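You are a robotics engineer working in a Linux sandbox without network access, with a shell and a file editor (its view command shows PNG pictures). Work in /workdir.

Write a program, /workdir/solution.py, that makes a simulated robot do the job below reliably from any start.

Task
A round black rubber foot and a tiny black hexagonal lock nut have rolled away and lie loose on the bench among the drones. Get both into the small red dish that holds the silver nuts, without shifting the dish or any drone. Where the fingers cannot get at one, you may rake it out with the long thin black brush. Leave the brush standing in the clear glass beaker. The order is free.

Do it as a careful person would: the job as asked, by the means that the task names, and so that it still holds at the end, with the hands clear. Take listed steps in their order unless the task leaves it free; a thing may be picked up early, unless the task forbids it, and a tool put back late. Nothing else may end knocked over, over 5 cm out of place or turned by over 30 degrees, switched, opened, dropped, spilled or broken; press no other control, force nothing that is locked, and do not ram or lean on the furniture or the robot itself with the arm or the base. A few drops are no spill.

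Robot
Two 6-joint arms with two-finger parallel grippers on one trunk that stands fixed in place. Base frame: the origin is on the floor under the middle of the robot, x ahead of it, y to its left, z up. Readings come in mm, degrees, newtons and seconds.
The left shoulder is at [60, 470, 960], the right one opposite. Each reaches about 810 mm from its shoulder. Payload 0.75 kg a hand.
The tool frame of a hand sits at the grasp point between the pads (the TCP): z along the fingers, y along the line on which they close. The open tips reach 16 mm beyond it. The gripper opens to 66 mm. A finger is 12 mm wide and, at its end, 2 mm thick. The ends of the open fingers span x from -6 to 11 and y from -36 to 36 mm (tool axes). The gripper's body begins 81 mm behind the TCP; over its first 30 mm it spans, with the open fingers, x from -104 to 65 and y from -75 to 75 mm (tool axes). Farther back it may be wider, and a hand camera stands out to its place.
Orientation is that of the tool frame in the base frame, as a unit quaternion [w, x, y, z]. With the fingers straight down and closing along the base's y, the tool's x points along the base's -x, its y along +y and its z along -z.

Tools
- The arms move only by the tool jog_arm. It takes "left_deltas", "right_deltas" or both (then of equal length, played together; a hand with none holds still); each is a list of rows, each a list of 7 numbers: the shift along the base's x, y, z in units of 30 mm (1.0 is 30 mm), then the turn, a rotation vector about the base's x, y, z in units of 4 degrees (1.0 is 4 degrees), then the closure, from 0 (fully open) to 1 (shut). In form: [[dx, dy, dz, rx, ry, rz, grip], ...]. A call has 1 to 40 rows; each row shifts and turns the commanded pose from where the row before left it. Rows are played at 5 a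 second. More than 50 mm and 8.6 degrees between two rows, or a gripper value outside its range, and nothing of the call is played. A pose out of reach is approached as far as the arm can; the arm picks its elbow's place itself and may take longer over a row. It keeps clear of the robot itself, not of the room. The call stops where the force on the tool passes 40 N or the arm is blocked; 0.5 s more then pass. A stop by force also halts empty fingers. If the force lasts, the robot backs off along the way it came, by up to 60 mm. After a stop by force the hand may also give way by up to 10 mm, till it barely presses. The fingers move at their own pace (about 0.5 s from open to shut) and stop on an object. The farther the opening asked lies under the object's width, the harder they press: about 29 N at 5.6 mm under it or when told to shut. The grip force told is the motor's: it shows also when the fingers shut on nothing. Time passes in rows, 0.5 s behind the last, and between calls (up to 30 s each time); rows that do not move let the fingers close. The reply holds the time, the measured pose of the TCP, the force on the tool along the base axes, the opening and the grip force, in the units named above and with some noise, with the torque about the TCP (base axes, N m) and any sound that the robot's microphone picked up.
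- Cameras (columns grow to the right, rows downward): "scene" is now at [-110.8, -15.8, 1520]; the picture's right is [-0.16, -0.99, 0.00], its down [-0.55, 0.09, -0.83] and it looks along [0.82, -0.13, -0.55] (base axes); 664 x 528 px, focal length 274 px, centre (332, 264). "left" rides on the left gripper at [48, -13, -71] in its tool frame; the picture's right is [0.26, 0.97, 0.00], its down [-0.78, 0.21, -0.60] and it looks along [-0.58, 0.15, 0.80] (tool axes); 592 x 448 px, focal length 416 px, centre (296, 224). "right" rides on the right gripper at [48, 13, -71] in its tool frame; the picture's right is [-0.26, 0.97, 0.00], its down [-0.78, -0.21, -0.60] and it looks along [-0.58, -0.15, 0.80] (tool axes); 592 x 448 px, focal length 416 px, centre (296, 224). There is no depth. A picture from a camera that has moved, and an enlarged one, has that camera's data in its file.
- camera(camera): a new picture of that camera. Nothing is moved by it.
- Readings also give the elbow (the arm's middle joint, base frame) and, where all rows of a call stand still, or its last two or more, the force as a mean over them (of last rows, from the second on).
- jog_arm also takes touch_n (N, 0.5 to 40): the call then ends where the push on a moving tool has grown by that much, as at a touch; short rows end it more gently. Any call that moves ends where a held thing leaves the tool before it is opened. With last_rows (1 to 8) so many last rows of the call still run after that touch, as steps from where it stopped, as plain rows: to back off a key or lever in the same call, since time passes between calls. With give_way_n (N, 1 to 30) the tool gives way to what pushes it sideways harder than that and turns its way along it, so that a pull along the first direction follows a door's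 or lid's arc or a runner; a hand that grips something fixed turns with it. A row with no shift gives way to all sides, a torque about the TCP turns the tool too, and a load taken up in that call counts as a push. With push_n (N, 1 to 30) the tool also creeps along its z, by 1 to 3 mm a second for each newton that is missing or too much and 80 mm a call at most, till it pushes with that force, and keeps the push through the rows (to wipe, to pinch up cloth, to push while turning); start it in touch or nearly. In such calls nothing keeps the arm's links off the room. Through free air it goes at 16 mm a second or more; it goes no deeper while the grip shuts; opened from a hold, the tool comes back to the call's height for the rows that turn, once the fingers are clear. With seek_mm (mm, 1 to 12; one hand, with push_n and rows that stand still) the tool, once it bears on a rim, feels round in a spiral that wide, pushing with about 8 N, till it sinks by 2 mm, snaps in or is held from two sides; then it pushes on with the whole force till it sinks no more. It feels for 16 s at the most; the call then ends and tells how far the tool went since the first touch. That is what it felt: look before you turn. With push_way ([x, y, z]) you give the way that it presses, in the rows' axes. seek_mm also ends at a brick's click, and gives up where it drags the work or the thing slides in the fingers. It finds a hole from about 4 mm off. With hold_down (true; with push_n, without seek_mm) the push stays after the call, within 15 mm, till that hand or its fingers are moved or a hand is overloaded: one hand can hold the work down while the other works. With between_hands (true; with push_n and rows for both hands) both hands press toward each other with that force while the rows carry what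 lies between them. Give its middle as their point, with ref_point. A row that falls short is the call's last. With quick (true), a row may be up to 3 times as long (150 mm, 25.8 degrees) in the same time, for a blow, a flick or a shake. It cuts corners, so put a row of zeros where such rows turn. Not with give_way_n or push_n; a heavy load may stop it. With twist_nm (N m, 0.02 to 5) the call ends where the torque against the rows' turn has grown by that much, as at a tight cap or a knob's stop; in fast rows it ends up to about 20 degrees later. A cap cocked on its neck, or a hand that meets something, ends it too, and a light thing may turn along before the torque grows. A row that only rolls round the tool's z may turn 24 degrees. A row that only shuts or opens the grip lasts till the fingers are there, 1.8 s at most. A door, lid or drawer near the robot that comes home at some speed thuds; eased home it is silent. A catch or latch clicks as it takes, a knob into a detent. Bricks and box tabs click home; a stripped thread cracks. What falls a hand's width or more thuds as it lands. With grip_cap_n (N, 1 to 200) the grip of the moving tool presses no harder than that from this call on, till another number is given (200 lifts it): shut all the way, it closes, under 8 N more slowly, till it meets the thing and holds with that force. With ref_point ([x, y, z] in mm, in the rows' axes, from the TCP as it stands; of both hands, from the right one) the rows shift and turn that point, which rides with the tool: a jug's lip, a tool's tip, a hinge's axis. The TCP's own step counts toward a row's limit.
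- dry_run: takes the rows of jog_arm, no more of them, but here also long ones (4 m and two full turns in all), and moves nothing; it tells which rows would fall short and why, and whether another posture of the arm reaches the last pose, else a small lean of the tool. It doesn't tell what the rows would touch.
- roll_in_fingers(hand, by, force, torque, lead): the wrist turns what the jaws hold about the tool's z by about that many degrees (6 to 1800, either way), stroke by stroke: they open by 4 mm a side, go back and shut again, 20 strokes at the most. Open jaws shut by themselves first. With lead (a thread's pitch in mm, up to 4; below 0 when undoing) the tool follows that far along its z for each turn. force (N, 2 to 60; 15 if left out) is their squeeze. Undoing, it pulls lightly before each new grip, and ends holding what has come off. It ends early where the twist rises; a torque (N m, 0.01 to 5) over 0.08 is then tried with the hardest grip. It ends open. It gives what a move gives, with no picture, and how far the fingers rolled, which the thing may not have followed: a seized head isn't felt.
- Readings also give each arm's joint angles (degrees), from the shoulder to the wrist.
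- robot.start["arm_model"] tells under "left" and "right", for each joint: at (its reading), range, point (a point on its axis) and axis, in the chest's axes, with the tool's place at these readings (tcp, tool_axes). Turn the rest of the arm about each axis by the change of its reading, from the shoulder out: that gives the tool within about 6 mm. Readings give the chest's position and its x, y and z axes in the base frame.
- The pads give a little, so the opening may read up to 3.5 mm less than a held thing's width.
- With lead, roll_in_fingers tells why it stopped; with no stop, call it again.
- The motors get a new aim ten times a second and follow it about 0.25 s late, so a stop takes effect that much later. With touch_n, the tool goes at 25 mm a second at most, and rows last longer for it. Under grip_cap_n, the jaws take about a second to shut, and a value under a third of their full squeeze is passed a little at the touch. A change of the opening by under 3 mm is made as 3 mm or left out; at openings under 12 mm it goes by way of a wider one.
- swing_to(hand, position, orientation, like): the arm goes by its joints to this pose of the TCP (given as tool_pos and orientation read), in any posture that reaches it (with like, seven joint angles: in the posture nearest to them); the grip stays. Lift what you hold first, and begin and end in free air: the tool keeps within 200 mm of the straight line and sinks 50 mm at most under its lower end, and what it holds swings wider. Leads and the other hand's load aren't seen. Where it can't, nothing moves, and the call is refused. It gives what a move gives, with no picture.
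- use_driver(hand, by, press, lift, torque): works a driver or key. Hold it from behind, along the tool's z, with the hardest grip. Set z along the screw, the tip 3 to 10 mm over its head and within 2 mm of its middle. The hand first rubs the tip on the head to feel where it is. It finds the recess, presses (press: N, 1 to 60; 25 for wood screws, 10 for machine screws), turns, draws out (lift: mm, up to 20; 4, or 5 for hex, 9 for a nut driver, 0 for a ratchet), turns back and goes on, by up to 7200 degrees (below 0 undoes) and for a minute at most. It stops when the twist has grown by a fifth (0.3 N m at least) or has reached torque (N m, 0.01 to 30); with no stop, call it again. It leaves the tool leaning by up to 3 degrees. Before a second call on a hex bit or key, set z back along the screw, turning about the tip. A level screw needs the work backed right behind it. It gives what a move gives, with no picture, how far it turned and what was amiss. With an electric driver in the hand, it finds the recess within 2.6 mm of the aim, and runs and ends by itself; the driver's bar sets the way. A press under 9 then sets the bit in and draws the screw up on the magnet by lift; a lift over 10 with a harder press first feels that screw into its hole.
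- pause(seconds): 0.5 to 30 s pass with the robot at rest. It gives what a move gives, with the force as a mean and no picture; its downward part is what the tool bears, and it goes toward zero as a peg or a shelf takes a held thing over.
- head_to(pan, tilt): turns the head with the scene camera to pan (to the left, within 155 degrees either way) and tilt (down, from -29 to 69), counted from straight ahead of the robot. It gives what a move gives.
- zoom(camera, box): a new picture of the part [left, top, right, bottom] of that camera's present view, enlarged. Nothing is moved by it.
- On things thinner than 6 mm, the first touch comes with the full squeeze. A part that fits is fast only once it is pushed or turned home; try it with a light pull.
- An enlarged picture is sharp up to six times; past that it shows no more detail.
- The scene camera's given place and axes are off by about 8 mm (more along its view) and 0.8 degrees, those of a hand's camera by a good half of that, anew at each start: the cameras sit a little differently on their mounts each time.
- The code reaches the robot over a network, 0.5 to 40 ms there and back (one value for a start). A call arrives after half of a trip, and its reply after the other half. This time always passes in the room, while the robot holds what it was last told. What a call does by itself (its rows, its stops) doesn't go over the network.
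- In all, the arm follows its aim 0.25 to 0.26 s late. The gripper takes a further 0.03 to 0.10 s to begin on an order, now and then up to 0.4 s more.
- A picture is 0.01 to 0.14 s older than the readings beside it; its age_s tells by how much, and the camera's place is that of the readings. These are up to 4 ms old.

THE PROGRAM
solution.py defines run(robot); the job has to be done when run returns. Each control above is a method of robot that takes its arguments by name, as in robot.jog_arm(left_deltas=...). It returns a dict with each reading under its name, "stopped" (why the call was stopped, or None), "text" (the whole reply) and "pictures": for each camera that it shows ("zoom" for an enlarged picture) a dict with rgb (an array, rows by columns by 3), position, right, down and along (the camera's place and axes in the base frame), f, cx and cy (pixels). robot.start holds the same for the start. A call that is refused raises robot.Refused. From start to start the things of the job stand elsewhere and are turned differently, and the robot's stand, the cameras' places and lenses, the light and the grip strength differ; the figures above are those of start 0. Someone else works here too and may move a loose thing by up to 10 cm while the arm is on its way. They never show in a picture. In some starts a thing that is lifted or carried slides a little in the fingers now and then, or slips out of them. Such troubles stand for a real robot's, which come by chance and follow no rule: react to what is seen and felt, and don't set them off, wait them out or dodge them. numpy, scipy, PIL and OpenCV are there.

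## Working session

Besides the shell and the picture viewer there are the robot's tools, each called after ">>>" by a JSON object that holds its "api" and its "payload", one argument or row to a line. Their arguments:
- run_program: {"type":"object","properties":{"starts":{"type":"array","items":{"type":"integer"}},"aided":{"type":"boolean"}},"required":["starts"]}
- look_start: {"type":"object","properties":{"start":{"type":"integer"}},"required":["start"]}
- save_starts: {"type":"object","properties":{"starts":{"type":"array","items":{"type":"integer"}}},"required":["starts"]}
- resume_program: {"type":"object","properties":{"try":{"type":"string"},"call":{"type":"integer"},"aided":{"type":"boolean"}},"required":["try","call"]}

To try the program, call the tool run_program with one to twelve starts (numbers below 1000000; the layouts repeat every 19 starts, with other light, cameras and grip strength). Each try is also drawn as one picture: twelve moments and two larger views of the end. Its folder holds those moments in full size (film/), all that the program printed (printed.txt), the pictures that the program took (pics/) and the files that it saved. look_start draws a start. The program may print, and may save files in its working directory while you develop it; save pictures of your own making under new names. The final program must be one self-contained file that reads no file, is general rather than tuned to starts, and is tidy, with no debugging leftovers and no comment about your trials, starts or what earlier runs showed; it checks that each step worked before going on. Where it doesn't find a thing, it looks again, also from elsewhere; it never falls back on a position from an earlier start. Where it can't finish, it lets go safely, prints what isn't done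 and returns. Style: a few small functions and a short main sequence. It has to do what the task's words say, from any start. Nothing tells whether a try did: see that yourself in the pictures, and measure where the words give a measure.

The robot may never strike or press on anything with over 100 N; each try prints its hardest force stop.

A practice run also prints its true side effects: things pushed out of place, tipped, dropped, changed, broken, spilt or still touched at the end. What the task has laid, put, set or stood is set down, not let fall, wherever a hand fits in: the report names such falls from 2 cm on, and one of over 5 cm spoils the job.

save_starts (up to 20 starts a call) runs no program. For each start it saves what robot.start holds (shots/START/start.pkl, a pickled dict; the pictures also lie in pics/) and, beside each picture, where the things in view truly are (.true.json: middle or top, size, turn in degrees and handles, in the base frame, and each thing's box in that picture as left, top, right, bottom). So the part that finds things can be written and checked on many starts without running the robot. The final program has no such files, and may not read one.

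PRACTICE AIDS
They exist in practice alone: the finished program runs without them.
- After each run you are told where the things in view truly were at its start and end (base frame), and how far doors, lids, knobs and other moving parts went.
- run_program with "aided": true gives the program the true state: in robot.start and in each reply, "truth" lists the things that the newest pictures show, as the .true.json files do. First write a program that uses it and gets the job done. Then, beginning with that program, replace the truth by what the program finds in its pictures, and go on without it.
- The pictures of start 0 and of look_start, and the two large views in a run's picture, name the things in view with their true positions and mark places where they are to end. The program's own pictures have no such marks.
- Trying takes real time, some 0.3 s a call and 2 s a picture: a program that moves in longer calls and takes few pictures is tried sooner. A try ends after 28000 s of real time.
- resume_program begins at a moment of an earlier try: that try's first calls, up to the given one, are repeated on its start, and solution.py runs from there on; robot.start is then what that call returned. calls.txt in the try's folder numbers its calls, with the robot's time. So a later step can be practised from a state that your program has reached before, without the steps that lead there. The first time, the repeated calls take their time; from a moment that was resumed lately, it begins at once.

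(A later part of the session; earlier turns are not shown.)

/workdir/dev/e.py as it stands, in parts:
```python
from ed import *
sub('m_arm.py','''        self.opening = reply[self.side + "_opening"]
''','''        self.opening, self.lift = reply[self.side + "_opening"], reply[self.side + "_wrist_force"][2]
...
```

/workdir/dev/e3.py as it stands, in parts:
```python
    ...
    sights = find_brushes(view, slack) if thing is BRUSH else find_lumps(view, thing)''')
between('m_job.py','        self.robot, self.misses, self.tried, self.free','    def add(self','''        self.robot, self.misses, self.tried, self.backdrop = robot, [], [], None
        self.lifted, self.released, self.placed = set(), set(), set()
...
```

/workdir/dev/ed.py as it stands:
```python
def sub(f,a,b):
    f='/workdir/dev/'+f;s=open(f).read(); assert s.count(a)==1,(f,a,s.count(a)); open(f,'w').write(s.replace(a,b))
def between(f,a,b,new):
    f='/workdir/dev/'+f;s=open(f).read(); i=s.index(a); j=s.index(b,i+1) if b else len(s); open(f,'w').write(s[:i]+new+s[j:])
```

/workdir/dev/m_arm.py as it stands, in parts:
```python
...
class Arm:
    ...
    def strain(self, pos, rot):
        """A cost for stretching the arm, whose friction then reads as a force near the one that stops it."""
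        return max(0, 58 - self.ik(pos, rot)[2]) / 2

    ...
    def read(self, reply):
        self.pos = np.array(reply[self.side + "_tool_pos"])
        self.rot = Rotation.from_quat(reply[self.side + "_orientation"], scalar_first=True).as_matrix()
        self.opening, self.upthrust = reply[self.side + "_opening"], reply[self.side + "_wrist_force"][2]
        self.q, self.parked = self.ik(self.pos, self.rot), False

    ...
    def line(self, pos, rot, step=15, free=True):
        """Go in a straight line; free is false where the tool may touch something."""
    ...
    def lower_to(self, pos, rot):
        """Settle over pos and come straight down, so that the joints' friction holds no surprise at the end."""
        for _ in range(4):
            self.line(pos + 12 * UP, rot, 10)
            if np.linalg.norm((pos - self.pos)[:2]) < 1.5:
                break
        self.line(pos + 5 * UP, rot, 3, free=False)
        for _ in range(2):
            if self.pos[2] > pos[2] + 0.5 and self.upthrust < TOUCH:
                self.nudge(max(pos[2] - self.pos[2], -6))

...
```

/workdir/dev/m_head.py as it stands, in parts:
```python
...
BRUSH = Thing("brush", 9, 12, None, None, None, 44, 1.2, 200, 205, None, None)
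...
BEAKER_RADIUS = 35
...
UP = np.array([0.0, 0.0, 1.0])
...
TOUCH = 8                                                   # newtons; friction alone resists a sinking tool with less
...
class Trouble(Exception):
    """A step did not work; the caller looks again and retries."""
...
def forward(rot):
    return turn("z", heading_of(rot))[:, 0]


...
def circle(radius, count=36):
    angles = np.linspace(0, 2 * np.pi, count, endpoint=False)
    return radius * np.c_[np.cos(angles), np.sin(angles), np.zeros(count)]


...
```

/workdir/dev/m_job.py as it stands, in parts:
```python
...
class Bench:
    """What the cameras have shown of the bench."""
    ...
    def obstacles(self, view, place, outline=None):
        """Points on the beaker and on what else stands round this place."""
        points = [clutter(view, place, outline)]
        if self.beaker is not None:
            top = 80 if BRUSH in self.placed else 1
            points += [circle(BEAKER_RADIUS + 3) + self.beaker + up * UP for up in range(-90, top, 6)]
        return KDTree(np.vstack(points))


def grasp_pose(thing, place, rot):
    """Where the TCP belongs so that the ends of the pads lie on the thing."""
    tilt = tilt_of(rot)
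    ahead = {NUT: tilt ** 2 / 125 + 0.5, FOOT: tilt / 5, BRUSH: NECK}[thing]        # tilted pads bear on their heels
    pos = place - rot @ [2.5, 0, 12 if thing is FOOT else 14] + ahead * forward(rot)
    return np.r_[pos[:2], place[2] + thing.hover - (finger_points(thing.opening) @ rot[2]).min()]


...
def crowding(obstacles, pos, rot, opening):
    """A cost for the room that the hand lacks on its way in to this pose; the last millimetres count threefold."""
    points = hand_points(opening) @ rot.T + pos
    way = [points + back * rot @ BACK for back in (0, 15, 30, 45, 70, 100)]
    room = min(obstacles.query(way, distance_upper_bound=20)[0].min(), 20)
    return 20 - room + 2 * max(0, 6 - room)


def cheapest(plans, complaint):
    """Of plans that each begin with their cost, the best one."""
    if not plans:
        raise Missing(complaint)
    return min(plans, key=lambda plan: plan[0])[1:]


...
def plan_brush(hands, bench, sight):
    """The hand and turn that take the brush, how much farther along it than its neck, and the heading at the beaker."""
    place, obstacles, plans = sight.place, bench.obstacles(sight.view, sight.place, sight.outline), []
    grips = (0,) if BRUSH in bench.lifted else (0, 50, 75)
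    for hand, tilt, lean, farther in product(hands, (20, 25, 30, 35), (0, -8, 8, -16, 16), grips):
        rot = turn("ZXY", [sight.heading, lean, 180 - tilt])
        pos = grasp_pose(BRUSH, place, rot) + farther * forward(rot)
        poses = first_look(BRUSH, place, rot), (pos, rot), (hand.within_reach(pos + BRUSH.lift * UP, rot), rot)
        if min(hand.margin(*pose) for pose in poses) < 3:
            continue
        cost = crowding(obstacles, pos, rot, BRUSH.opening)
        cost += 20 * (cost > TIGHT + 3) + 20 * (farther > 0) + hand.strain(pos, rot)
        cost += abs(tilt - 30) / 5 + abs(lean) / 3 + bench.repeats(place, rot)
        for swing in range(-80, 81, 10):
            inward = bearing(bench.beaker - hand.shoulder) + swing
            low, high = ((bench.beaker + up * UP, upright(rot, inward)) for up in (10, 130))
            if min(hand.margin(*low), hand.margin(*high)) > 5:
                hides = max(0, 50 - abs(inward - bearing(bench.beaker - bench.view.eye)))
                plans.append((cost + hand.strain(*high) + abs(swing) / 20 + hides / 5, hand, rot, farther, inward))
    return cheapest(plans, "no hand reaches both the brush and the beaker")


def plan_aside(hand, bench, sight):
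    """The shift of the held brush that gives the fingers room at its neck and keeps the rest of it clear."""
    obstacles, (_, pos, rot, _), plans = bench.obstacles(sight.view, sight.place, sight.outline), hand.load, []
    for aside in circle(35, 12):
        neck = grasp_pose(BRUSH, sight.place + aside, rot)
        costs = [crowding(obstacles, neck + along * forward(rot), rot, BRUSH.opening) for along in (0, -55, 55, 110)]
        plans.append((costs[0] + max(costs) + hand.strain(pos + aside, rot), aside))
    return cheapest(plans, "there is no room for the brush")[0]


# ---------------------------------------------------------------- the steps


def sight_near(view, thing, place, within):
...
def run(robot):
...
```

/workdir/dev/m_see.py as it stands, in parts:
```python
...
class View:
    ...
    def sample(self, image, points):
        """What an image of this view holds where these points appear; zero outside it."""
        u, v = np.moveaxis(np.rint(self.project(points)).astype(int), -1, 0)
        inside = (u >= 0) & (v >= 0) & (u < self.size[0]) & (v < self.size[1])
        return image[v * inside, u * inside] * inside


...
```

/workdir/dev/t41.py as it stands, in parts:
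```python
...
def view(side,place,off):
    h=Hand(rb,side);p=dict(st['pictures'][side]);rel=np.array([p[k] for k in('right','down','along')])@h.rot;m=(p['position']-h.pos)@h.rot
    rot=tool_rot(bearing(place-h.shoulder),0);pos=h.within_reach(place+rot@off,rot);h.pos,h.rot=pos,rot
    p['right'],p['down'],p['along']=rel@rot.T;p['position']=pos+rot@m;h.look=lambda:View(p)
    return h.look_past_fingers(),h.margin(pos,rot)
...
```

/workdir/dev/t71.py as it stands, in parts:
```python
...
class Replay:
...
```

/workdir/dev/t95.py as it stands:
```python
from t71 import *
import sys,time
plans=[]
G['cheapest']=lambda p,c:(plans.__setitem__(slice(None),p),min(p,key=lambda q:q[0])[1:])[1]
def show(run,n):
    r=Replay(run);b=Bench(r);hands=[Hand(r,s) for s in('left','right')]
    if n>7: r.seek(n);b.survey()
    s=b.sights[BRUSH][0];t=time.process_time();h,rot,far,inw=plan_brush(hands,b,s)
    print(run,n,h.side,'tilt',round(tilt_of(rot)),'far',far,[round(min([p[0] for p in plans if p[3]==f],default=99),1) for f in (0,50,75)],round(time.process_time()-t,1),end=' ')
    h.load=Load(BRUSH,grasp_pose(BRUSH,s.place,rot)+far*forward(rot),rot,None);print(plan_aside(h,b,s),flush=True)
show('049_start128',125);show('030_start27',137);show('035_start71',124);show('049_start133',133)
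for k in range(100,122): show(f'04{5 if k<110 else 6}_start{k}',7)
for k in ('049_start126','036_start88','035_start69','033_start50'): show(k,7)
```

View /tmp/a.png

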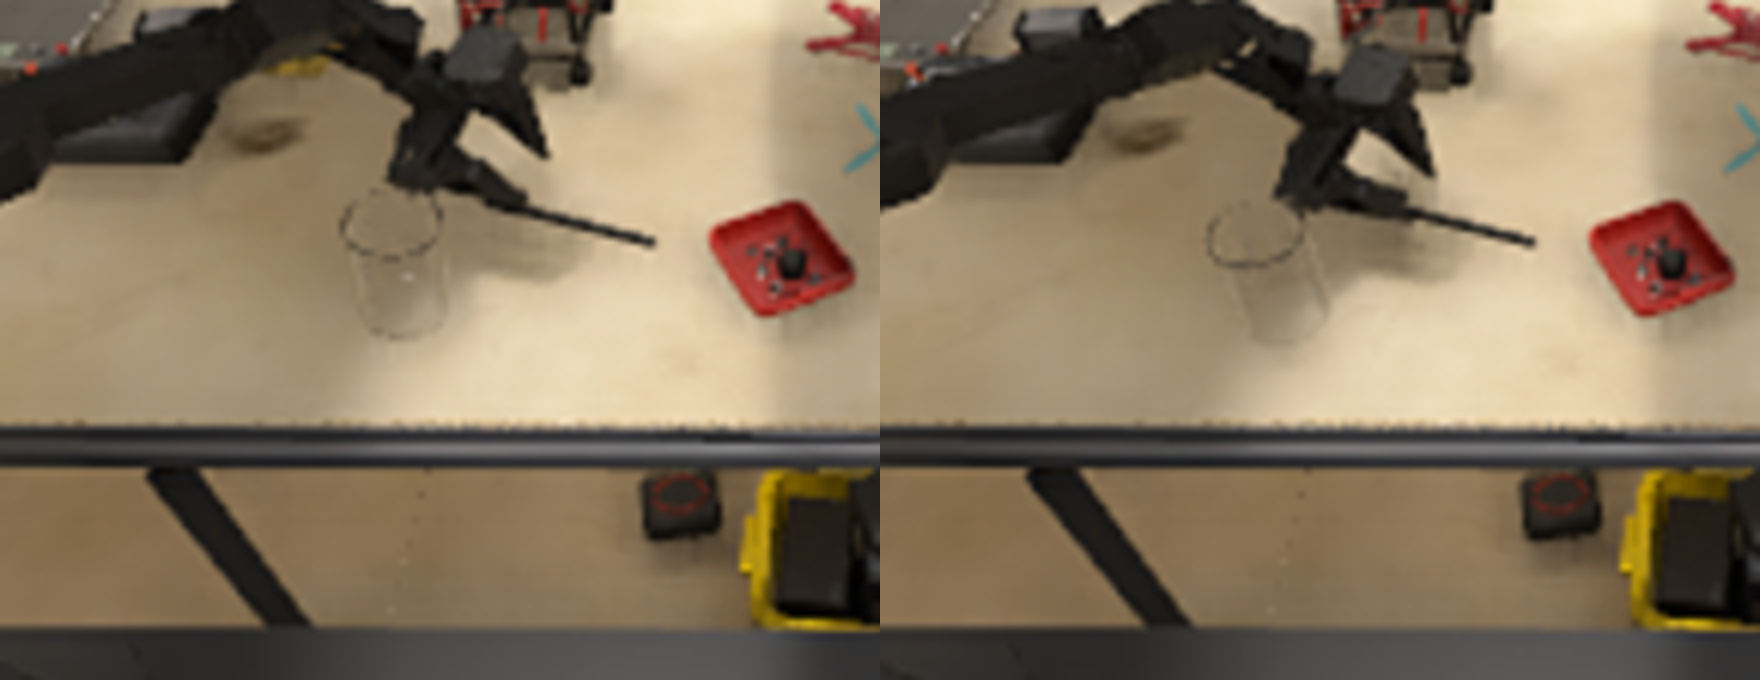

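```bash
cd /workdir/dev; python - <<'EOF'
from ed import *
sub('m_job.py','''            top = 80 if BRUSH in self.placed else 1
            points += [circle(BEAKER_RADIUS + 3) + self.beaker + up * UP for up in range(-90, top, 6)]
''','''            top = 80 if BRUSH in self.placed else 1
            layer = np.vstack([circle(radius, 2 * radius) for radius in range(BEAKER_RADIUS + 3, 0, -3)])
            points += [layer + self.beaker + up * UP for up in range(-90, top, 3)]
''')
sub('m_job.py','''    grips = (0,) if BRUSH in bench.lifted else (0, 50, 75)
    for hand, tilt, lean, farther in product(hands, (20, 25, 30, 35), (0, -8, 8, -16, 16), grips):''',
'''    for hand, tilt, lean, farther in product(hands, (20, 25, 30, 35), (0, -8, 8, -16, 16), (0, 50, 75)):''')
between('m_job.py','def plan_aside(','''

# ---------------------------------------------------------------- the steps''','''def plan_aside(hand, bench, sight):
    """The shift of the held brush that gives the fingers room at its neck and keeps all of it clear on the bench."""
    obstacles, (_, pos, rot, _), plans = bench.obstacles(sight.view, sight.place, sight.outline), hand.load, []
    for aside in np.vstack([circle(35, 12), circle(70, 18)]):
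        places = sight.place + aside + np.array([0, -55, 55, 110])[:, None] * forward(rot)
        if sight.view.sample(sight.view.shown, places[:, None] + circle(30, 8)).all():
            costs = [crowding(obstacles, grasp_pose(BRUSH, place, rot), rot, BRUSH.opening) for place in places]
            plans.append((costs[0] + max(costs) / 2 + hand.strain(pos + aside, rot), aside))
    return cheapest(plans, "there is no room for the brush")[0]
''')
sub('m_arm.py','''            self.line(pos + 12 * UP, rot, 10)
''','''            self.line(pos + 12 * UP, rot, 10)
            if self.pos[2] > pos[2] + 18 and self.upthrust > TOUCH:
                raise Trouble(f"something holds the {self.side} hand up")
''')
EOF
sed -i "s/^show('049_start128',125);/show('053_start128',[int(p.split('\/')[-1][:3]) for p in sorted(glob.glob('\/workdir\/runs\/053_start128\/pics\/*scene.png'))][2]);show('034_start62',[int(p.split('\/')[-1][:3]) for p in sorted(glob.glob('\/workdir\/runs\/034_start62\/pics\/*scene.png'))][-2]);show('049_start128',125);/" t95.py
python - <<'EOF'
s=open('/workdir/dev/t95.py').read()
s=s.replace("r=Replay(run);b=Bench(r);","r=Replay(run)\n    if run[:3]=='053': r.i=2\n    b=Bench(r);").replace('round(min([p[0] for p in plans if p[3]==f],default=99),1)','round(float(min([p[0] for p in plans if p[3]==f],default=99)),1)')
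s=s.replace("for k in ('049_start126',","for k in ('049_start122','049_start130','049_start126',")
open('/workdir/dev/t95.py','w').write(s)
EOF
ls ../runs/053_start128/pics/*.png | head -4; python t95.py
```

```text
../runs/053_start128/pics/128_left.png
../runs/053_start128/pics/129_right.png
../runs/053_start128/pics/135_scene.png
../runs/053_start128/pics/136_zoom.png
053_start128 218 left tilt 25 far 0 [55.0, 75.3, 72.8] 0.5 [53.6 45.   0. ]Traceback (most recent call last):
  File "/workdir/dev/t95.py", line 13, in <module>
    show('053_start128',[int(p.split('/')[-1][:3]) for p in sorted(glob.glob('/workdir/runs/053_start128/pics/*scene.png'))][2]);show('034_start62',[int(p.split('/')[-1][:3]) for p in sorted(glob.glob('/workdir/runs/034_start62/pics/*scene.png'))][-2]);show('049_start128',125);show('030_start27',137);show('035_start71',124);show('049_start133',133)
                                                                                                                                 ~~~~^^^^^^^^^^^^^^^^^^^^^^^^^^^^^^^^^^^^^^^^^^^^^^^^^^^^^^^^^^^^^^^^^^^^^^^^^^^^^^^^^^^^^^^^^^^^^^^^^^^^^^^^^^^^^^^^^^^^^^^
  File "/workdir/dev/t95.py", line 10, in show
    s=b.sights[BRUSH][0];t=time.process_time();h,rot,far,inw=plan_brush(hands,b,s)
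      ~~~~~~~~~~~~~~~^^^
IndexError: list index out of range
```

```bash
cd /workdir; ls; ls dev | head -150; wc -l dev/m_*.py; cat dev/t95.py
```

```text
__pycache__
dev
pics
runs
sheet.py
shots
solution.py
start0
summ.py
bak36
bak40
bak44
bak49
base0.py
brief.sh
build.sh
calls.py
cols.py
drop.py
e.py
e2.py
e3.py
ed.py
exp.py
fin.py
kin0.py
lagan.py
lib.py
m_arm.py
m_head.py
m_job.py
m_see.py
m_view.py
mos.py
mt.py
old1
only.py
pnp0.py
replay.py
res.py
show.py
spy.py
story.py
t1.py
t10.py
t11.py
t12.py
t13.py
t14.py
t15.py
t16.py
t17.py
t18.py
t19.py
t2.py
t20.py
t21.py
t22.py
t23.py
t24.py
t25.py
t26.py
t27.py
t28.py
t29.py
t3.py
t30.py
t31.py
t32.py
t33.py
t34.py
t35.py
t36.py
t37.py
t38.py
t39.py
t4.py
t40.py
t41.py
t5.py
t50.py
t51.py
t52.py
t53.py
t54.py
t55.py
t56.py
t57.py
t58.py
t59.py
t6.py
t60.py
t61.py
t62.py
t63.py
t64.py
t65.py
t66.py
t67.py
t68.py
t69.py
t7.py
t70.py
t71.py
t72.py
t73.py
t74.py
t75.py
t76.py
t77.py
t78.py
t79.py
t8.py
t80.py
t81.py
t82.py
t9.py
t90.py
t91.py
t92.py
t93.py
t94.py
t95.py
t96.py
t97.py
t98.py
tips.py
x1.py
x2.py
x3.py
  226 dev/m_arm.py
  126 dev/m_head.py
  393 dev/m_job.py
  318 dev/m_see.py
   39 dev/m_view.py
 1102 total
from t71 import *
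import sys,time
plans=[]
G['cheapest']=lambda p,c:(plans.__setitem__(slice(None),p),min(p,key=lambda q:q[0])[1:])[1]
def show(run,n):
    r=Replay(run)
    if run[:3]=='053': r.i=2
    b=Bench(r);hands=[Hand(r,s) for s in('left','right')]
    if n>7: r.seek(n);b.survey()
    s=b.sights[BRUSH][0];t=time.process_time();h,rot,far,inw=plan_brush(hands,b,s)
    print(run,n,h.side,'tilt',round(tilt_of(rot)),'far',far,[round(float(min([p[0] for p in plans if p[3]==f],default=99)),1) for f in (0,50,75)],round(time.process_time()-t,1),end=' ')
    h.load=Load(BRUSH,grasp_pose(BRUSH,s.place,rot)+far*forward(rot),rot,None);print(plan_aside(h,b,s),flush=True)
show('053_start128',[int(p.split('/')[-1][:3]) for p in sorted(glob.glob('/workdir/runs/053_start128/pics/*scene.png'))][2]);show('034_start62',[int(p.split('/')[-1][:3]) for p in sorted(glob.glob('/workdir/runs/034_start62/pics/*scene.png'))][-2]);show('049_start128',125);show('030_start27',137);show('035_start71',124);show('049_start133',133)
for k in range(100,122): show(f'04{5 if k<110 else 6}_start{k}',7)
for k in ('049_start122','049_start130','049_start126','036_start88','035_start69','033_start50'): show(k,7)
```

```bash
cd /workdir; cat dev/m_head.py dev/m_see.py
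```

```text
"""Put the rubber foot and the lock nut into the red dish and stand the brush in the beaker.

The head camera finds the things, a hand's camera steers the last of the way, and the fingers feel for the bench.
After every go the head camera checks what is done. Lengths are in mm and angles in degrees.
"""
from collections import namedtuple
from itertools import product

import cv2
import numpy as np
from scipy.optimize import least_squares
from scipy.spatial import ConvexHull, KDTree
from scipy.spatial.transform import Rotation

# area: of the outline; likeness and black: the least match of that outline and the least black share within it;
# opening and hover: of the fingers round the thing and over the bench; squeeze (N), lift and roll: how it may be
# carried; rings: radius and height of level cuts
Thing = namedtuple("Thing", "name width height area likeness black opening hover squeeze lift roll rings")
Dish = namedtuple("Dish", "middle rot seen misfit")         # seen: the length of outline that fits
Sight = namedtuple("Sight", "place heading view outline")
Load = namedtuple("Load", "thing pos rot base")             # the pose of the pick; the thing's base in the tool frame

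NUT = Thing("lock nut", 11, 8, 77, 0.5, 0.45, 31, 1.2, 11, 62, 40, ((5, 0), (5.1, 0.9), (4.1, 5.2), (3, 7.7)))
FOOT = Thing("rubber foot", 25, 23, 570, 0.78, 0.84, 45, 7, 200, 55, 0, ((9, 0), (11.6, 4), (11.8, 17.3), (5.8, 21.8)))
BRUSH = Thing("brush", 9, 12, None, None, None, 44, 1.2, 200, 205, None, None)
SPARE = NUT._replace(name="silver nut")
THINGS = NUT, FOOT, BRUSH
BENCH, RIM = 900.0, 995.0                                   # heights of the bench top and of the beaker's rim
BEAKER_RADIUS = 35
ACROSS_FLATS = 9.35                                         # the most that the fingers read on two flats of the nut
DISH_CORE = np.array([36.3, 31.7, 0])                       # from the dish's middle to that of a rounded corner
NECK, HANDLE = 21, 130                                      # from the brush's head to the grip and to its end
LOOKOUTS = ((330, 60), (330, 180), (330, 300), (440, 300),  # where the left hand looks in a search
            (440, 180), (440, 60), (570, 130), (570, 300))
TRIES, ROUNDS = 3, 2
TIGHT = 20                                                  # the crowding at which 4 mm of room are left

UP = np.array([0.0, 0.0, 1.0])
BACK = np.array([0.3, 0.0, -1.0])                           # way out from a thing that keeps it in sight, tool frame
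FULL_OPEN = 66.0
TOUCH = 8                                                   # newtons; friction alone resists a sinking tool with less
JOINT_LOW = np.array([-170, -95, 40, -170, 12, -168])
JOINT_HIGH = np.array([170, 66, 165, 170, 122, 168])
FRICTION = np.array([0.13, 1.0, 0.42, 0.1, 0.25, 0.15])     # how far a moving joint trails
SAG = np.array([0, -1.15, -0.25, 0, -0.05, 0])              # how far the weight pulls it off
FINGER_SIDES = (([7, 4.9, 16], [14, 8.9, -6], [0.4, 0.4, 0.6]),     # a fingertip's outline: from, to, outward
                ([7, 0, 16], [-1.8, 0, 16], [0, -0.8, 0.3]),
                ([-1.8, 0, 16], [-8.4, 1.8, -6], [0, -0.9, 0]))


class Trouble(Exception):
    """A step did not work; the caller looks again and retries."""


class Missing(Trouble):
    """The thing is not to be had where it was seen."""


# ---------------------------------------------------------------- shapes


def turn(axes, degrees):
    return Rotation.from_euler(axes, degrees, degrees=True).as_matrix()


def bearing(vector):
    return np.degrees(np.arctan2(vector[1], vector[0]))


def tool_rot(heading, tilt):
    """Fingers down, then tilted toward heading; the camera rides on the side behind them."""
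    return turn("ZY", [heading, 180 - tilt])


def heading_of(rot):
    return bearing(np.cross(rot[:, 1], UP))


def forward(rot):
    return turn("z", heading_of(rot))[:, 0]


def tilt_of(rot):
    return np.degrees(np.arctan2(np.hypot(*rot[:2, 2]), -rot[2, 2]))


def circle(radius, count=36):
    angles = np.linspace(0, 2 * np.pi, count, endpoint=False)
    return radius * np.c_[np.cos(angles), np.sin(angles), np.zeros(count)]


def grid(middle, half_x, half_y, z, step=1.0):
    x, y = np.meshgrid(np.arange(-half_x, half_x + step, step), np.arange(-half_y, half_y + step, step))
    return np.dstack([x + middle[0], y + middle[1], np.full(x.shape, z)])


def dish_ring(radius, z):
    """The corners of a level line round the dish, in its own frame."""
    ring = circle(1, 24) @ turn("z", 7.5)
    return ring * radius + np.sign(ring) * DISH_CORE + z * UP


def dish_wall():
    """Points in the dish's wall, in its own frame."""
    plan = grid([0, 0], 52, 48, 0, 2).reshape(-1, 3)
    out = np.linalg.norm(np.maximum(abs(plan) - DISH_CORE, 0), axis=1)
    return np.vstack([plan[(out > 9) & (out < 15.5)] + up * UP for up in (2, 8, 15, 22)])


def finger_edges(opening):
    """Points just inside and just outside the outline of both fingertips, in the tool frame."""
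    edge = np.array([np.vstack([np.linspace(start, end, 14) + way * np.array(out) for start, end, out in FINGER_SIDES])
                     for way in (-1, 1)])
    return np.hstack([(edge + [0, opening / 2, 0]) * [1, side, 1] for side in (-1, 1)])


def finger_points(opening):
    """Points on the fingers, in the tool frame."""
    return np.array([(2.5 + x * (4.5 + 0.35 * up), side * (opening / 2 + 2 + 0.2 * up), 16 - up)
                     for up, x, side in product((0, 4, 8, 14, 20, 30, 45, 65), (-1, 0, 1), (-1, 1))])


def hand_points(opening):
    """Points on the fingers and under the gripper's body and camera, in the tool frame."""
    body, camera = grid([-20, 0], 85, 76.5, -81, 17), grid([65, 0], 0, 76.5, -111, 17)
    return np.vstack([finger_points(opening), body.reshape(-1, 3), camera.reshape(-1, 3)])


# ---------------------------------------------------------------- seeing


def disc(radius):
    return cv2.getStructuringElement(cv2.MORPH_ELLIPSE, (2 * int(radius) + 1,) * 2)


def outlines(mask):
    """The outline of each patch of a mask, also of those that lie in another's hole."""
    found, tree = cv2.findContours(np.uint8(mask), cv2.RETR_CCOMP, cv2.CHAIN_APPROX_NONE)
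    return [points[:, 0] for i, points in enumerate(found) if tree[0, i, 3] < 0 and len(points) > 12]


def distance_to(mask):
    return cv2.distanceTransform(np.uint8(~mask), cv2.DIST_L2, 3)


class View:
    """A picture with its camera, sorted into bare bench, black things and red things."""

    def __init__(self, picture):
        self.picture, self.eye = picture, np.array(picture["position"], float)
        self.axes = np.array([picture["right"], picture["down"], picture["along"]])
        self.f, self.middle = picture["f"], np.array([picture["cx"], picture["cy"]]) - 0.5
        self.rgb = cv2.GaussianBlur(picture["rgb"].astype(np.float32), (0, 0), 0.9) + 2
        self.size = np.array(self.rgb.shape[1::-1])
        self.shown = np.ones(self.rgb.shape[:2], bool)
        r, g, b = self.rgb.transpose(2, 0, 1)
        beige = (g > 70) & (g > 0.8 * r) & (b > 0.55 * r) & (b < 0.98 * r)
        r, g, b = (self.rgb / (np.median(self.rgb[beige], axis=0) if beige.any() else 150)).transpose(2, 0, 1)
        coarse = cv2.resize(g, None, fx=0.125, fy=0.125, interpolation=cv2.INTER_AREA)
        light = cv2.blur(cv2.morphologyEx(coarse, cv2.MORPH_CLOSE, disc(14)), (5, 5))
        shade = g / np.maximum(cv2.resize(light, tuple(self.size)), 0.55)
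        tone = shade * (1 - 1.6 * np.clip(b / r - 1.05, 0, 0.22))
        coloured = (r > 1.25 * g + 0.03) | (g > 1.25 * r + 0.03)
        self.ridge = cv2.morphologyEx(shade, cv2.MORPH_BLACKHAT, disc(3))       # thin dark lines
        self.red = r > 1.4 * g + 0.04
        self.black = (tone < 0.36) & ~coloured
        self.bare = (tone >= 0.36) & ~coloured & ((b < 1.25 * r + 0.02) | (self.rgb[..., 0] > 235))

    def keep(self, shown):
        """Leave out all but this part of the picture."""
        self.shown, self.black, self.red = shown, self.black & shown, self.red & shown
        return self

    def project(self, points):
        local = (points - self.eye) @ self.axes.T
        return local[..., :2] / np.maximum(local[..., 2:], 1) * self.f + self.middle

    def hull(self, points):
        """The outline in the picture of a body with these points."""
        return cv2.convexHull(self.project(points).astype(np.float32))[:, 0]

    def filled(self, outline):
        return cv2.fillPoly(np.zeros(self.shown.shape, np.uint8), [np.rint(outline).astype(np.int32)], 1) > 0

    def away_from(self, outline):
        """For each pixel, the millimetres by which it lies outside the outline of a thing on the bench."""
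        return distance_to(self.filled(outline)) / self.scale(self.on_level(outline.mean(axis=0), BENCH + 10))

    def rays(self, pixels):
        rays = (pixels - self.middle) / self.f @ self.axes[:2] + self.axes[2]
        return rays / np.linalg.norm(rays, axis=-1, keepdims=True)

    def on_level(self, pixels, z):
        """Where the rays through these pixels meet the height z."""
        rays = self.rays(pixels)
        return self.eye + rays * (z - self.eye[2]) / np.minimum(rays[..., 2:], -0.01)

    def slid(self, point, z):
        """The point, moved along its ray to the height z."""
        return self.on_level(self.project(point), z)

    def scale(self, point):
        """Pixels to the millimetre around a point."""
        offset = point - self.eye
        return self.f * np.sqrt(np.linalg.norm(offset) / (offset @ self.axes[2]) ** 3)

    def sample(self, image, points):
        """What an image of this view holds where these points appear; zero outside it."""
        u, v = np.moveaxis(np.rint(self.project(points)).astype(int), -1, 0)
        inside = (u >= 0) & (v >= 0) & (u < self.size[0]) & (v < self.size[1])
        return image[v * inside, u * inside] * inside


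def head_view(robot):
    """The head camera's picture, and the bench top in it enlarged in three parts that are set side by side."""
    whole = View(robot.camera(camera="scene")["pictures"]["scene"])
    top, (width, height) = whole.project(np.array([730, 0, RIM]))[1], whole.size * 5 / 16
    parts = [robot.zoom(camera="scene", box=[left, top, left + width, top + height])["pictures"]["zoom"]
             for left in whole.size[0] / 2 + width * np.array([-1.5, -0.5, 0.5])]
    view = View(dict(parts[0], rgb=np.hstack([part["rgb"] for part in parts])))
    labels = cv2.connectedComponents(np.uint8(view.bare), connectivity=4)[1]
    bench = labels == np.bincount(labels[labels > 0], minlength=2)[1:].argmax() + 1
    return whole, view.keep(np.maximum.accumulate(bench[::-1])[::-1])


def close_up(robot, camera, view, point, half):
    """An enlargement of the camera's view that reaches half millimetres to either side of the point."""
    size = view.size * min(2 * half * view.scale(point) / view.size[0], 1)
    corner = np.clip(view.project(point) - size / 2, 0, view.size - size)
    near = View(robot.zoom(camera=camera, box=np.r_[corner, corner + size].round(2).tolist())["pictures"]["zoom"])
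    near.eye = view.eye
    return near


def patches(view, mask, z):
    """Hull, place (at the height z) and area in mm2 of each patch that lies wholly in the picture."""
    for outline in outlines(mask):
        hull = cv2.convexHull(outline)[:, 0]
        moments = cv2.moments(hull)
        if moments["m00"] > 20 and (hull > 0).all() and (hull < view.size - 1).all():
            place = view.on_level(np.array([moments["m10"], moments["m01"]]) / moments["m00"], z)
            yield hull, place, moments["m00"] / view.scale(place) ** 2


def edge_scores(view, pairs, places, penalty=1):
    """For each place of a grid, the share of the pairs of points that straddle a dark thing's edge when set there."""
    inner, outer = view.sample(np.log(view.rgb.max(axis=2)), places[:, :, None, None] + pairs).transpose(2, 0, 1, 3)
    return cv2.GaussianBlur(np.clip(2 * (outer - inner), -penalty, 1).mean(axis=2), (0, 0), 1.0)


def lump_hull(view, thing, base):
    return view.hull(np.vstack([circle(radius) + base + z * UP for radius, z in thing.rings]))


def wire_at(view, hull):
    """How clearly a thin dark line leads to this patch, as one does to a drone's aerial."""
    away = view.away_from(hull)
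    return view.ridge[(away > 2.5) & (away < 6)].max(initial=0)


def match_lump(view, thing, base, within, penalty=1):
    """Where on the level of base the nut's or the foot's outline fits best, and how well; bright edges cost penalty."""
    hull = lump_hull(view, thing, base)
    hull = np.vstack([hull, hull[:1]])
    way = np.r_[0, np.cumsum(np.linalg.norm(np.diff(hull, axis=0), axis=1))]
    outline = np.transpose([np.interp(np.arange(60) * way[-1] / 60, way, column) for column in hull.T])
    out = (np.roll(outline, -1, axis=0) - np.roll(outline, 1, axis=0))[:, ::-1] * [1, -1]
    middle = base + thing.height / 2 * UP
    out *= view.scale(middle) * (0.3 + thing.width / 35) / np.linalg.norm(out, axis=1, keepdims=True)
    pairs = view.eye + view.rays(np.array([outline - out, outline + out])) * np.linalg.norm(middle - view.eye) - middle
    places = grid(base, within, within, base[2], 0.5)
    scores = np.max([edge_scores(view, pairs * size + middle - base, places, penalty)
                     for size in (0.92, 1, 1.08)], axis=0)
    return places.reshape(-1, 3)[scores.argmax()], scores.max()


def beside_dish(view):
    """What stands on the bench, less the dish and the dark seam round it, which would join it to its neighbours."""
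    for outline in sorted(outlines(view.red), key=cv2.contourArea)[-1:]:
        if cv2.contourArea(outline) > 2000 * view.scale(view.on_level(outline.mean(axis=0), BENCH + 15)) ** 2:
            return ~view.bare & (view.away_from(cv2.convexHull(outline)[:, 0]) > 3)
    return ~view.bare


def changes(view, before):
    """A view of plain bench with only what has darkened the picture since its green channel was as before."""
    ratio = view.rgb[..., 1] / before
    ratio = np.where(distance_to(beside_dish(view)) < 4, np.minimum(ratio / np.median(ratio), 1) ** 2.5, 1)
    return View(dict(view.picture, rgb=ratio[..., None] * [200, 180, 150]))


def find_lumps(view, thing):
    """The black patches of the thing's size and outline that no wire leads to, the likeliest first."""
    found = []
    for hull, place, area in patches(view, beside_dish(view), BENCH + 0.45 * thing.height):
        misfit = abs(np.log(area / thing.area))
        short, long = sorted(cv2.minAreaRect(hull)[1])
        if misfit < 0.6 and long < 1.6 * short:
            black, wire = view.black[view.filled(hull)].mean(), wire_at(view, hull)
            if black > thing.black and wire < 0.4:
                base, score = match_lump(view, thing, np.r_[place[:2], BENCH], 6)
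                if score > thing.likeness:
                    found.append((misfit - black + 4 * wire - score, Sight(base, None, view, hull)))
    return [sight for _, sight in sorted(found, key=lambda pair: pair[0])]


def as_brush(points, slack):
    """If these points of a 0.5 mm grid form a head and a handle: where the two meet, and the handle's heading."""
    handle = points
    for reach in 20, 14, 10, 10:
        if len(handle) < 1000:
            return None
        middle, axis = handle.mean(axis=0), np.linalg.eigh(np.cov(handle.T))[1][:, 2]
        along, across = (points - middle) @ axis, (points - middle) @ np.cross(axis, UP)
        slices = ((along - along.min()) / 2).astype(int)
        widths = np.bincount(slices) / 8
        wide = widths > np.median(widths) + 7
        handle = points[~wide[slices] & (widths[slices] > 0.7 * np.median(widths)) & (abs(across) < reach)]
    if 4 < np.median(widths) < 14.5 and 0.02 < wide.mean() < 0.33:
        start = min(along[wide[slices]], key=abs)
        if abs(along - start).max() > HANDLE - slack:
            return np.r_[(middle + start * axis)[:2], BENCH], bearing(-start * axis)
    return None


def find_brushes(view, slack):
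    """The long black patches that have the shape of the lying brush."""
    for outline in outlines(view.black & beside_dish(view)):
        rim = view.on_level(outline, BENCH + 6)[:, :2]
        low, high = rim.min(axis=0), rim.max(axis=0)
        if 90 < np.linalg.norm(high - low) < 260:
            places = grid((low + high) / 2, *(high - low) / 2, BENCH + 6, 0.5)
            if found := as_brush(places[view.sample(view.filled(outline), places)], slack):
                yield Sight(*found, view, outline)


def find(view, thing, slack=12):
    """All that looks like the thing and is within reach; the brush may seem short by slack."""
    sights = find_brushes(view, slack) if thing is BRUSH else find_lumps(view, thing)
    return [sight for sight in sights if 200 < sight.place[0] < 700 and abs(sight.place[1]) < 440]


def fit_dish(view, middle, yaw):
    """Fit the dish to the red outline. Where something hides a part, the outline runs inside and counts for little."""
    shell, scale = np.vstack([dish_ring(14.7, 8), dish_ring(15.4, 17), dish_ring(13.5, 22.2)]), view.scale(middle)
    solid = cv2.morphologyEx(np.uint8(view.red), cv2.MORPH_OPEN, disc(2 * scale))
    outline = np.vstack([np.zeros((0, 2), int)] + outlines(solid))
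    near = np.linalg.norm(view.on_level(outline, middle[2] + 15) - middle, axis=1) < 110
    outline = outline[near & ((outline > 1) & (outline < view.size - 2)).all(axis=1)][::3]

    def pose(change):
        return middle + change[:3], turn("zxy", change[3:] + [yaw, 0, 0])

    def gaps(change, give_outside, give_inside):
        pos, rot = pose(change)
        sides = ConvexHull(view.project(shell @ rot.T + pos)).equations
        outside = (outline @ sides[:, :2].T + sides[:, 2]).max(axis=1) / scale
        give = np.where(outside > 0, give_outside, give_inside)
        return np.r_[give * np.arctan(outside / give), change / [100, 100, 8, 20, 1, 1]]

    change = np.zeros(6)
    for give in (20, 2), (4, 0.7), (0.5, 0.5):
        fit = least_squares(gaps, change, args=give, max_nfev=30)
        change = fit.x
    return Dish(*pose(change), (abs(fit.fun[:-6]) < 0.5).sum() * 3 / scale, fit.cost)


def find_dish(view):
    """The fitted dish, if the largest red patch has its size."""
    for outline in sorted(outlines(view.red), key=cv2.contourArea)[-1:]:
        (x, y), sides, yaw = cv2.minAreaRect(view.on_level(outline, BENCH + 15)[:, :2].astype(np.float32))
        if 85 < min(sides) and max(sides) < 140:
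            fits = [fit_dish(view, np.array([x, y, BENCH]), yaw + extra) for extra in (0, 90)]
            return min(fits, key=lambda dish: dish.misfit)
    return None


def dish_contents(view, dish):
    """The things that show in the dish, each with its spot in the dish's frame."""
    scale, mouth = view.scale(dish.middle), view.filled(view.hull(dish_ring(10, 22) @ dish.rot.T + dish.middle))
    glow = view.rgb[..., 0] * mouth / np.percentile(view.rgb[mouth, 0], 70)
    dark, dim = mouth & (glow < 0.25), glow < 0.65 * cv2.morphologyEx(glow, cv2.MORPH_CLOSE, disc(7 * scale))
    rest, spots, contents = mouth & (dark | dim | ~view.red), grid([0, 0], 41, 36, 0).reshape(-1, 3), []
    for thing, mask, needed in (FOOT, rest, 0.8), (NUT, dark, 0.14), (SPARE, rest, 0.6):
        body = np.vstack([circle(radius * part, 12) + (z + 2) * UP for radius, z in thing.rings for part in (0.5, 1)])
        points = (spots[:, None] + body) @ dish.rot.T + dish.middle
        while (cover := view.sample(mask & rest, points).mean(axis=1)).max() > needed:
            contents.append((thing, spots[cover.argmax()]))
            rest = rest & (view.away_from(view.hull(points[cover.argmax()])) > thing.width / 10)
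    return contents


def clutter(view, place, outline):
    """Points that may belong to something other than the dish or, given its outline, the thing at this place."""
    others, points = view.shown & ~view.bare, []
    if outline is not None:
        others &= view.away_from(outline) > 3
    if dish := find_dish(view):
        wall = dish_wall() @ dish.rot.T
        others &= view.away_from(view.hull(wall + dish.middle)) > 8
        points += [] if outline is None else [wall + view.slid(dish.middle, BENCH)]
    for up in range(8, 90, 8):
        if up <= 16:                                        # higher than that, a thing needs something under it
            places = grid(place, 180, 180, BENCH, 3).reshape(-1, 3)
        places = places[view.sample(others, places + up * UP)]
        points.append(places + up * UP)
    return np.vstack(points)


def find_beaker(view, middle, half_x, half_y):
    """The middle of the beaker's rim, which shows as a thin dark ring, or None."""
    places, score = grid(middle, half_x, half_y, RIM), 0
    lines = view.sample(np.clip(view.ridge / 0.1, 0, 1), places).astype(np.float32)
    for radius in BEAKER_RADIUS + np.array([-1, 1, 3]):
        off = abs(np.linalg.norm(grid([0, 0], 46, 46, 0), axis=2) - radius)
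        on, beside = off < 1, (off > 4) & (off < 8)
        ring = on / on.sum() - 1.5 * beside / beside.sum()
        score = np.maximum(score, cv2.filter2D(lines, -1, ring, borderType=cv2.BORDER_CONSTANT))
    return places.reshape(-1, 3)[score.argmax()] if score.max() > 0.29 else None


def clear_sight(view, point):
    """The least shift of the point toward the camera, on its level, after which nothing black lies behind it."""
    scale = view.scale(point)
    room = distance_to(cv2.morphologyEx(np.uint8(view.black), cv2.MORPH_OPEN, disc(2 * scale)) > 0) / scale
    shifts = np.arange(0, 101, 10)[:, None] * turn("z", bearing(view.eye - point))[:, 0]
    return shifts[np.minimum(view.sample(room, point + shifts), 25).argmax()]


def brush_end(view, before, expected):
    """The point nearest to the expected one on the ray through the hanging brush's lower end, or None."""
    pixels = np.dstack(np.meshgrid(*map(np.arange, view.size)))
    new = view.black & (view.rgb[..., 1] < 0.6 * before.sample(before.rgb[..., 1], view.on_level(pixels, RIM)))
    rays = view.rays(pixels[cv2.morphologyEx(np.uint8(new), cv2.MORPH_OPEN, disc(2 * view.scale(expected))) > 0])
    points = view.eye + rays * (rays @ (expected - view.eye))[:, None]
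    points = points[np.linalg.norm(points - expected, axis=1) < 50]
    return points[np.argsort(points[:, 2])[:40]].mean(axis=0) if len(points) > 100 else None


def brush_stands(view, beaker):
    """Whether a black rod runs from the beaker's floor to its rim; the scale on the glass may hide a part of it."""
    floor = np.vstack([circle(radius) for radius in range(4, 29, 4)]) + [*beaker[:2], BENCH + 6]
    rods = np.linspace(floor[:, None], beaker + circle(BEAKER_RADIUS - 4, 72), 20)
    return view.sample(view.black, rods).mean(axis=0).max() > 0.55
```

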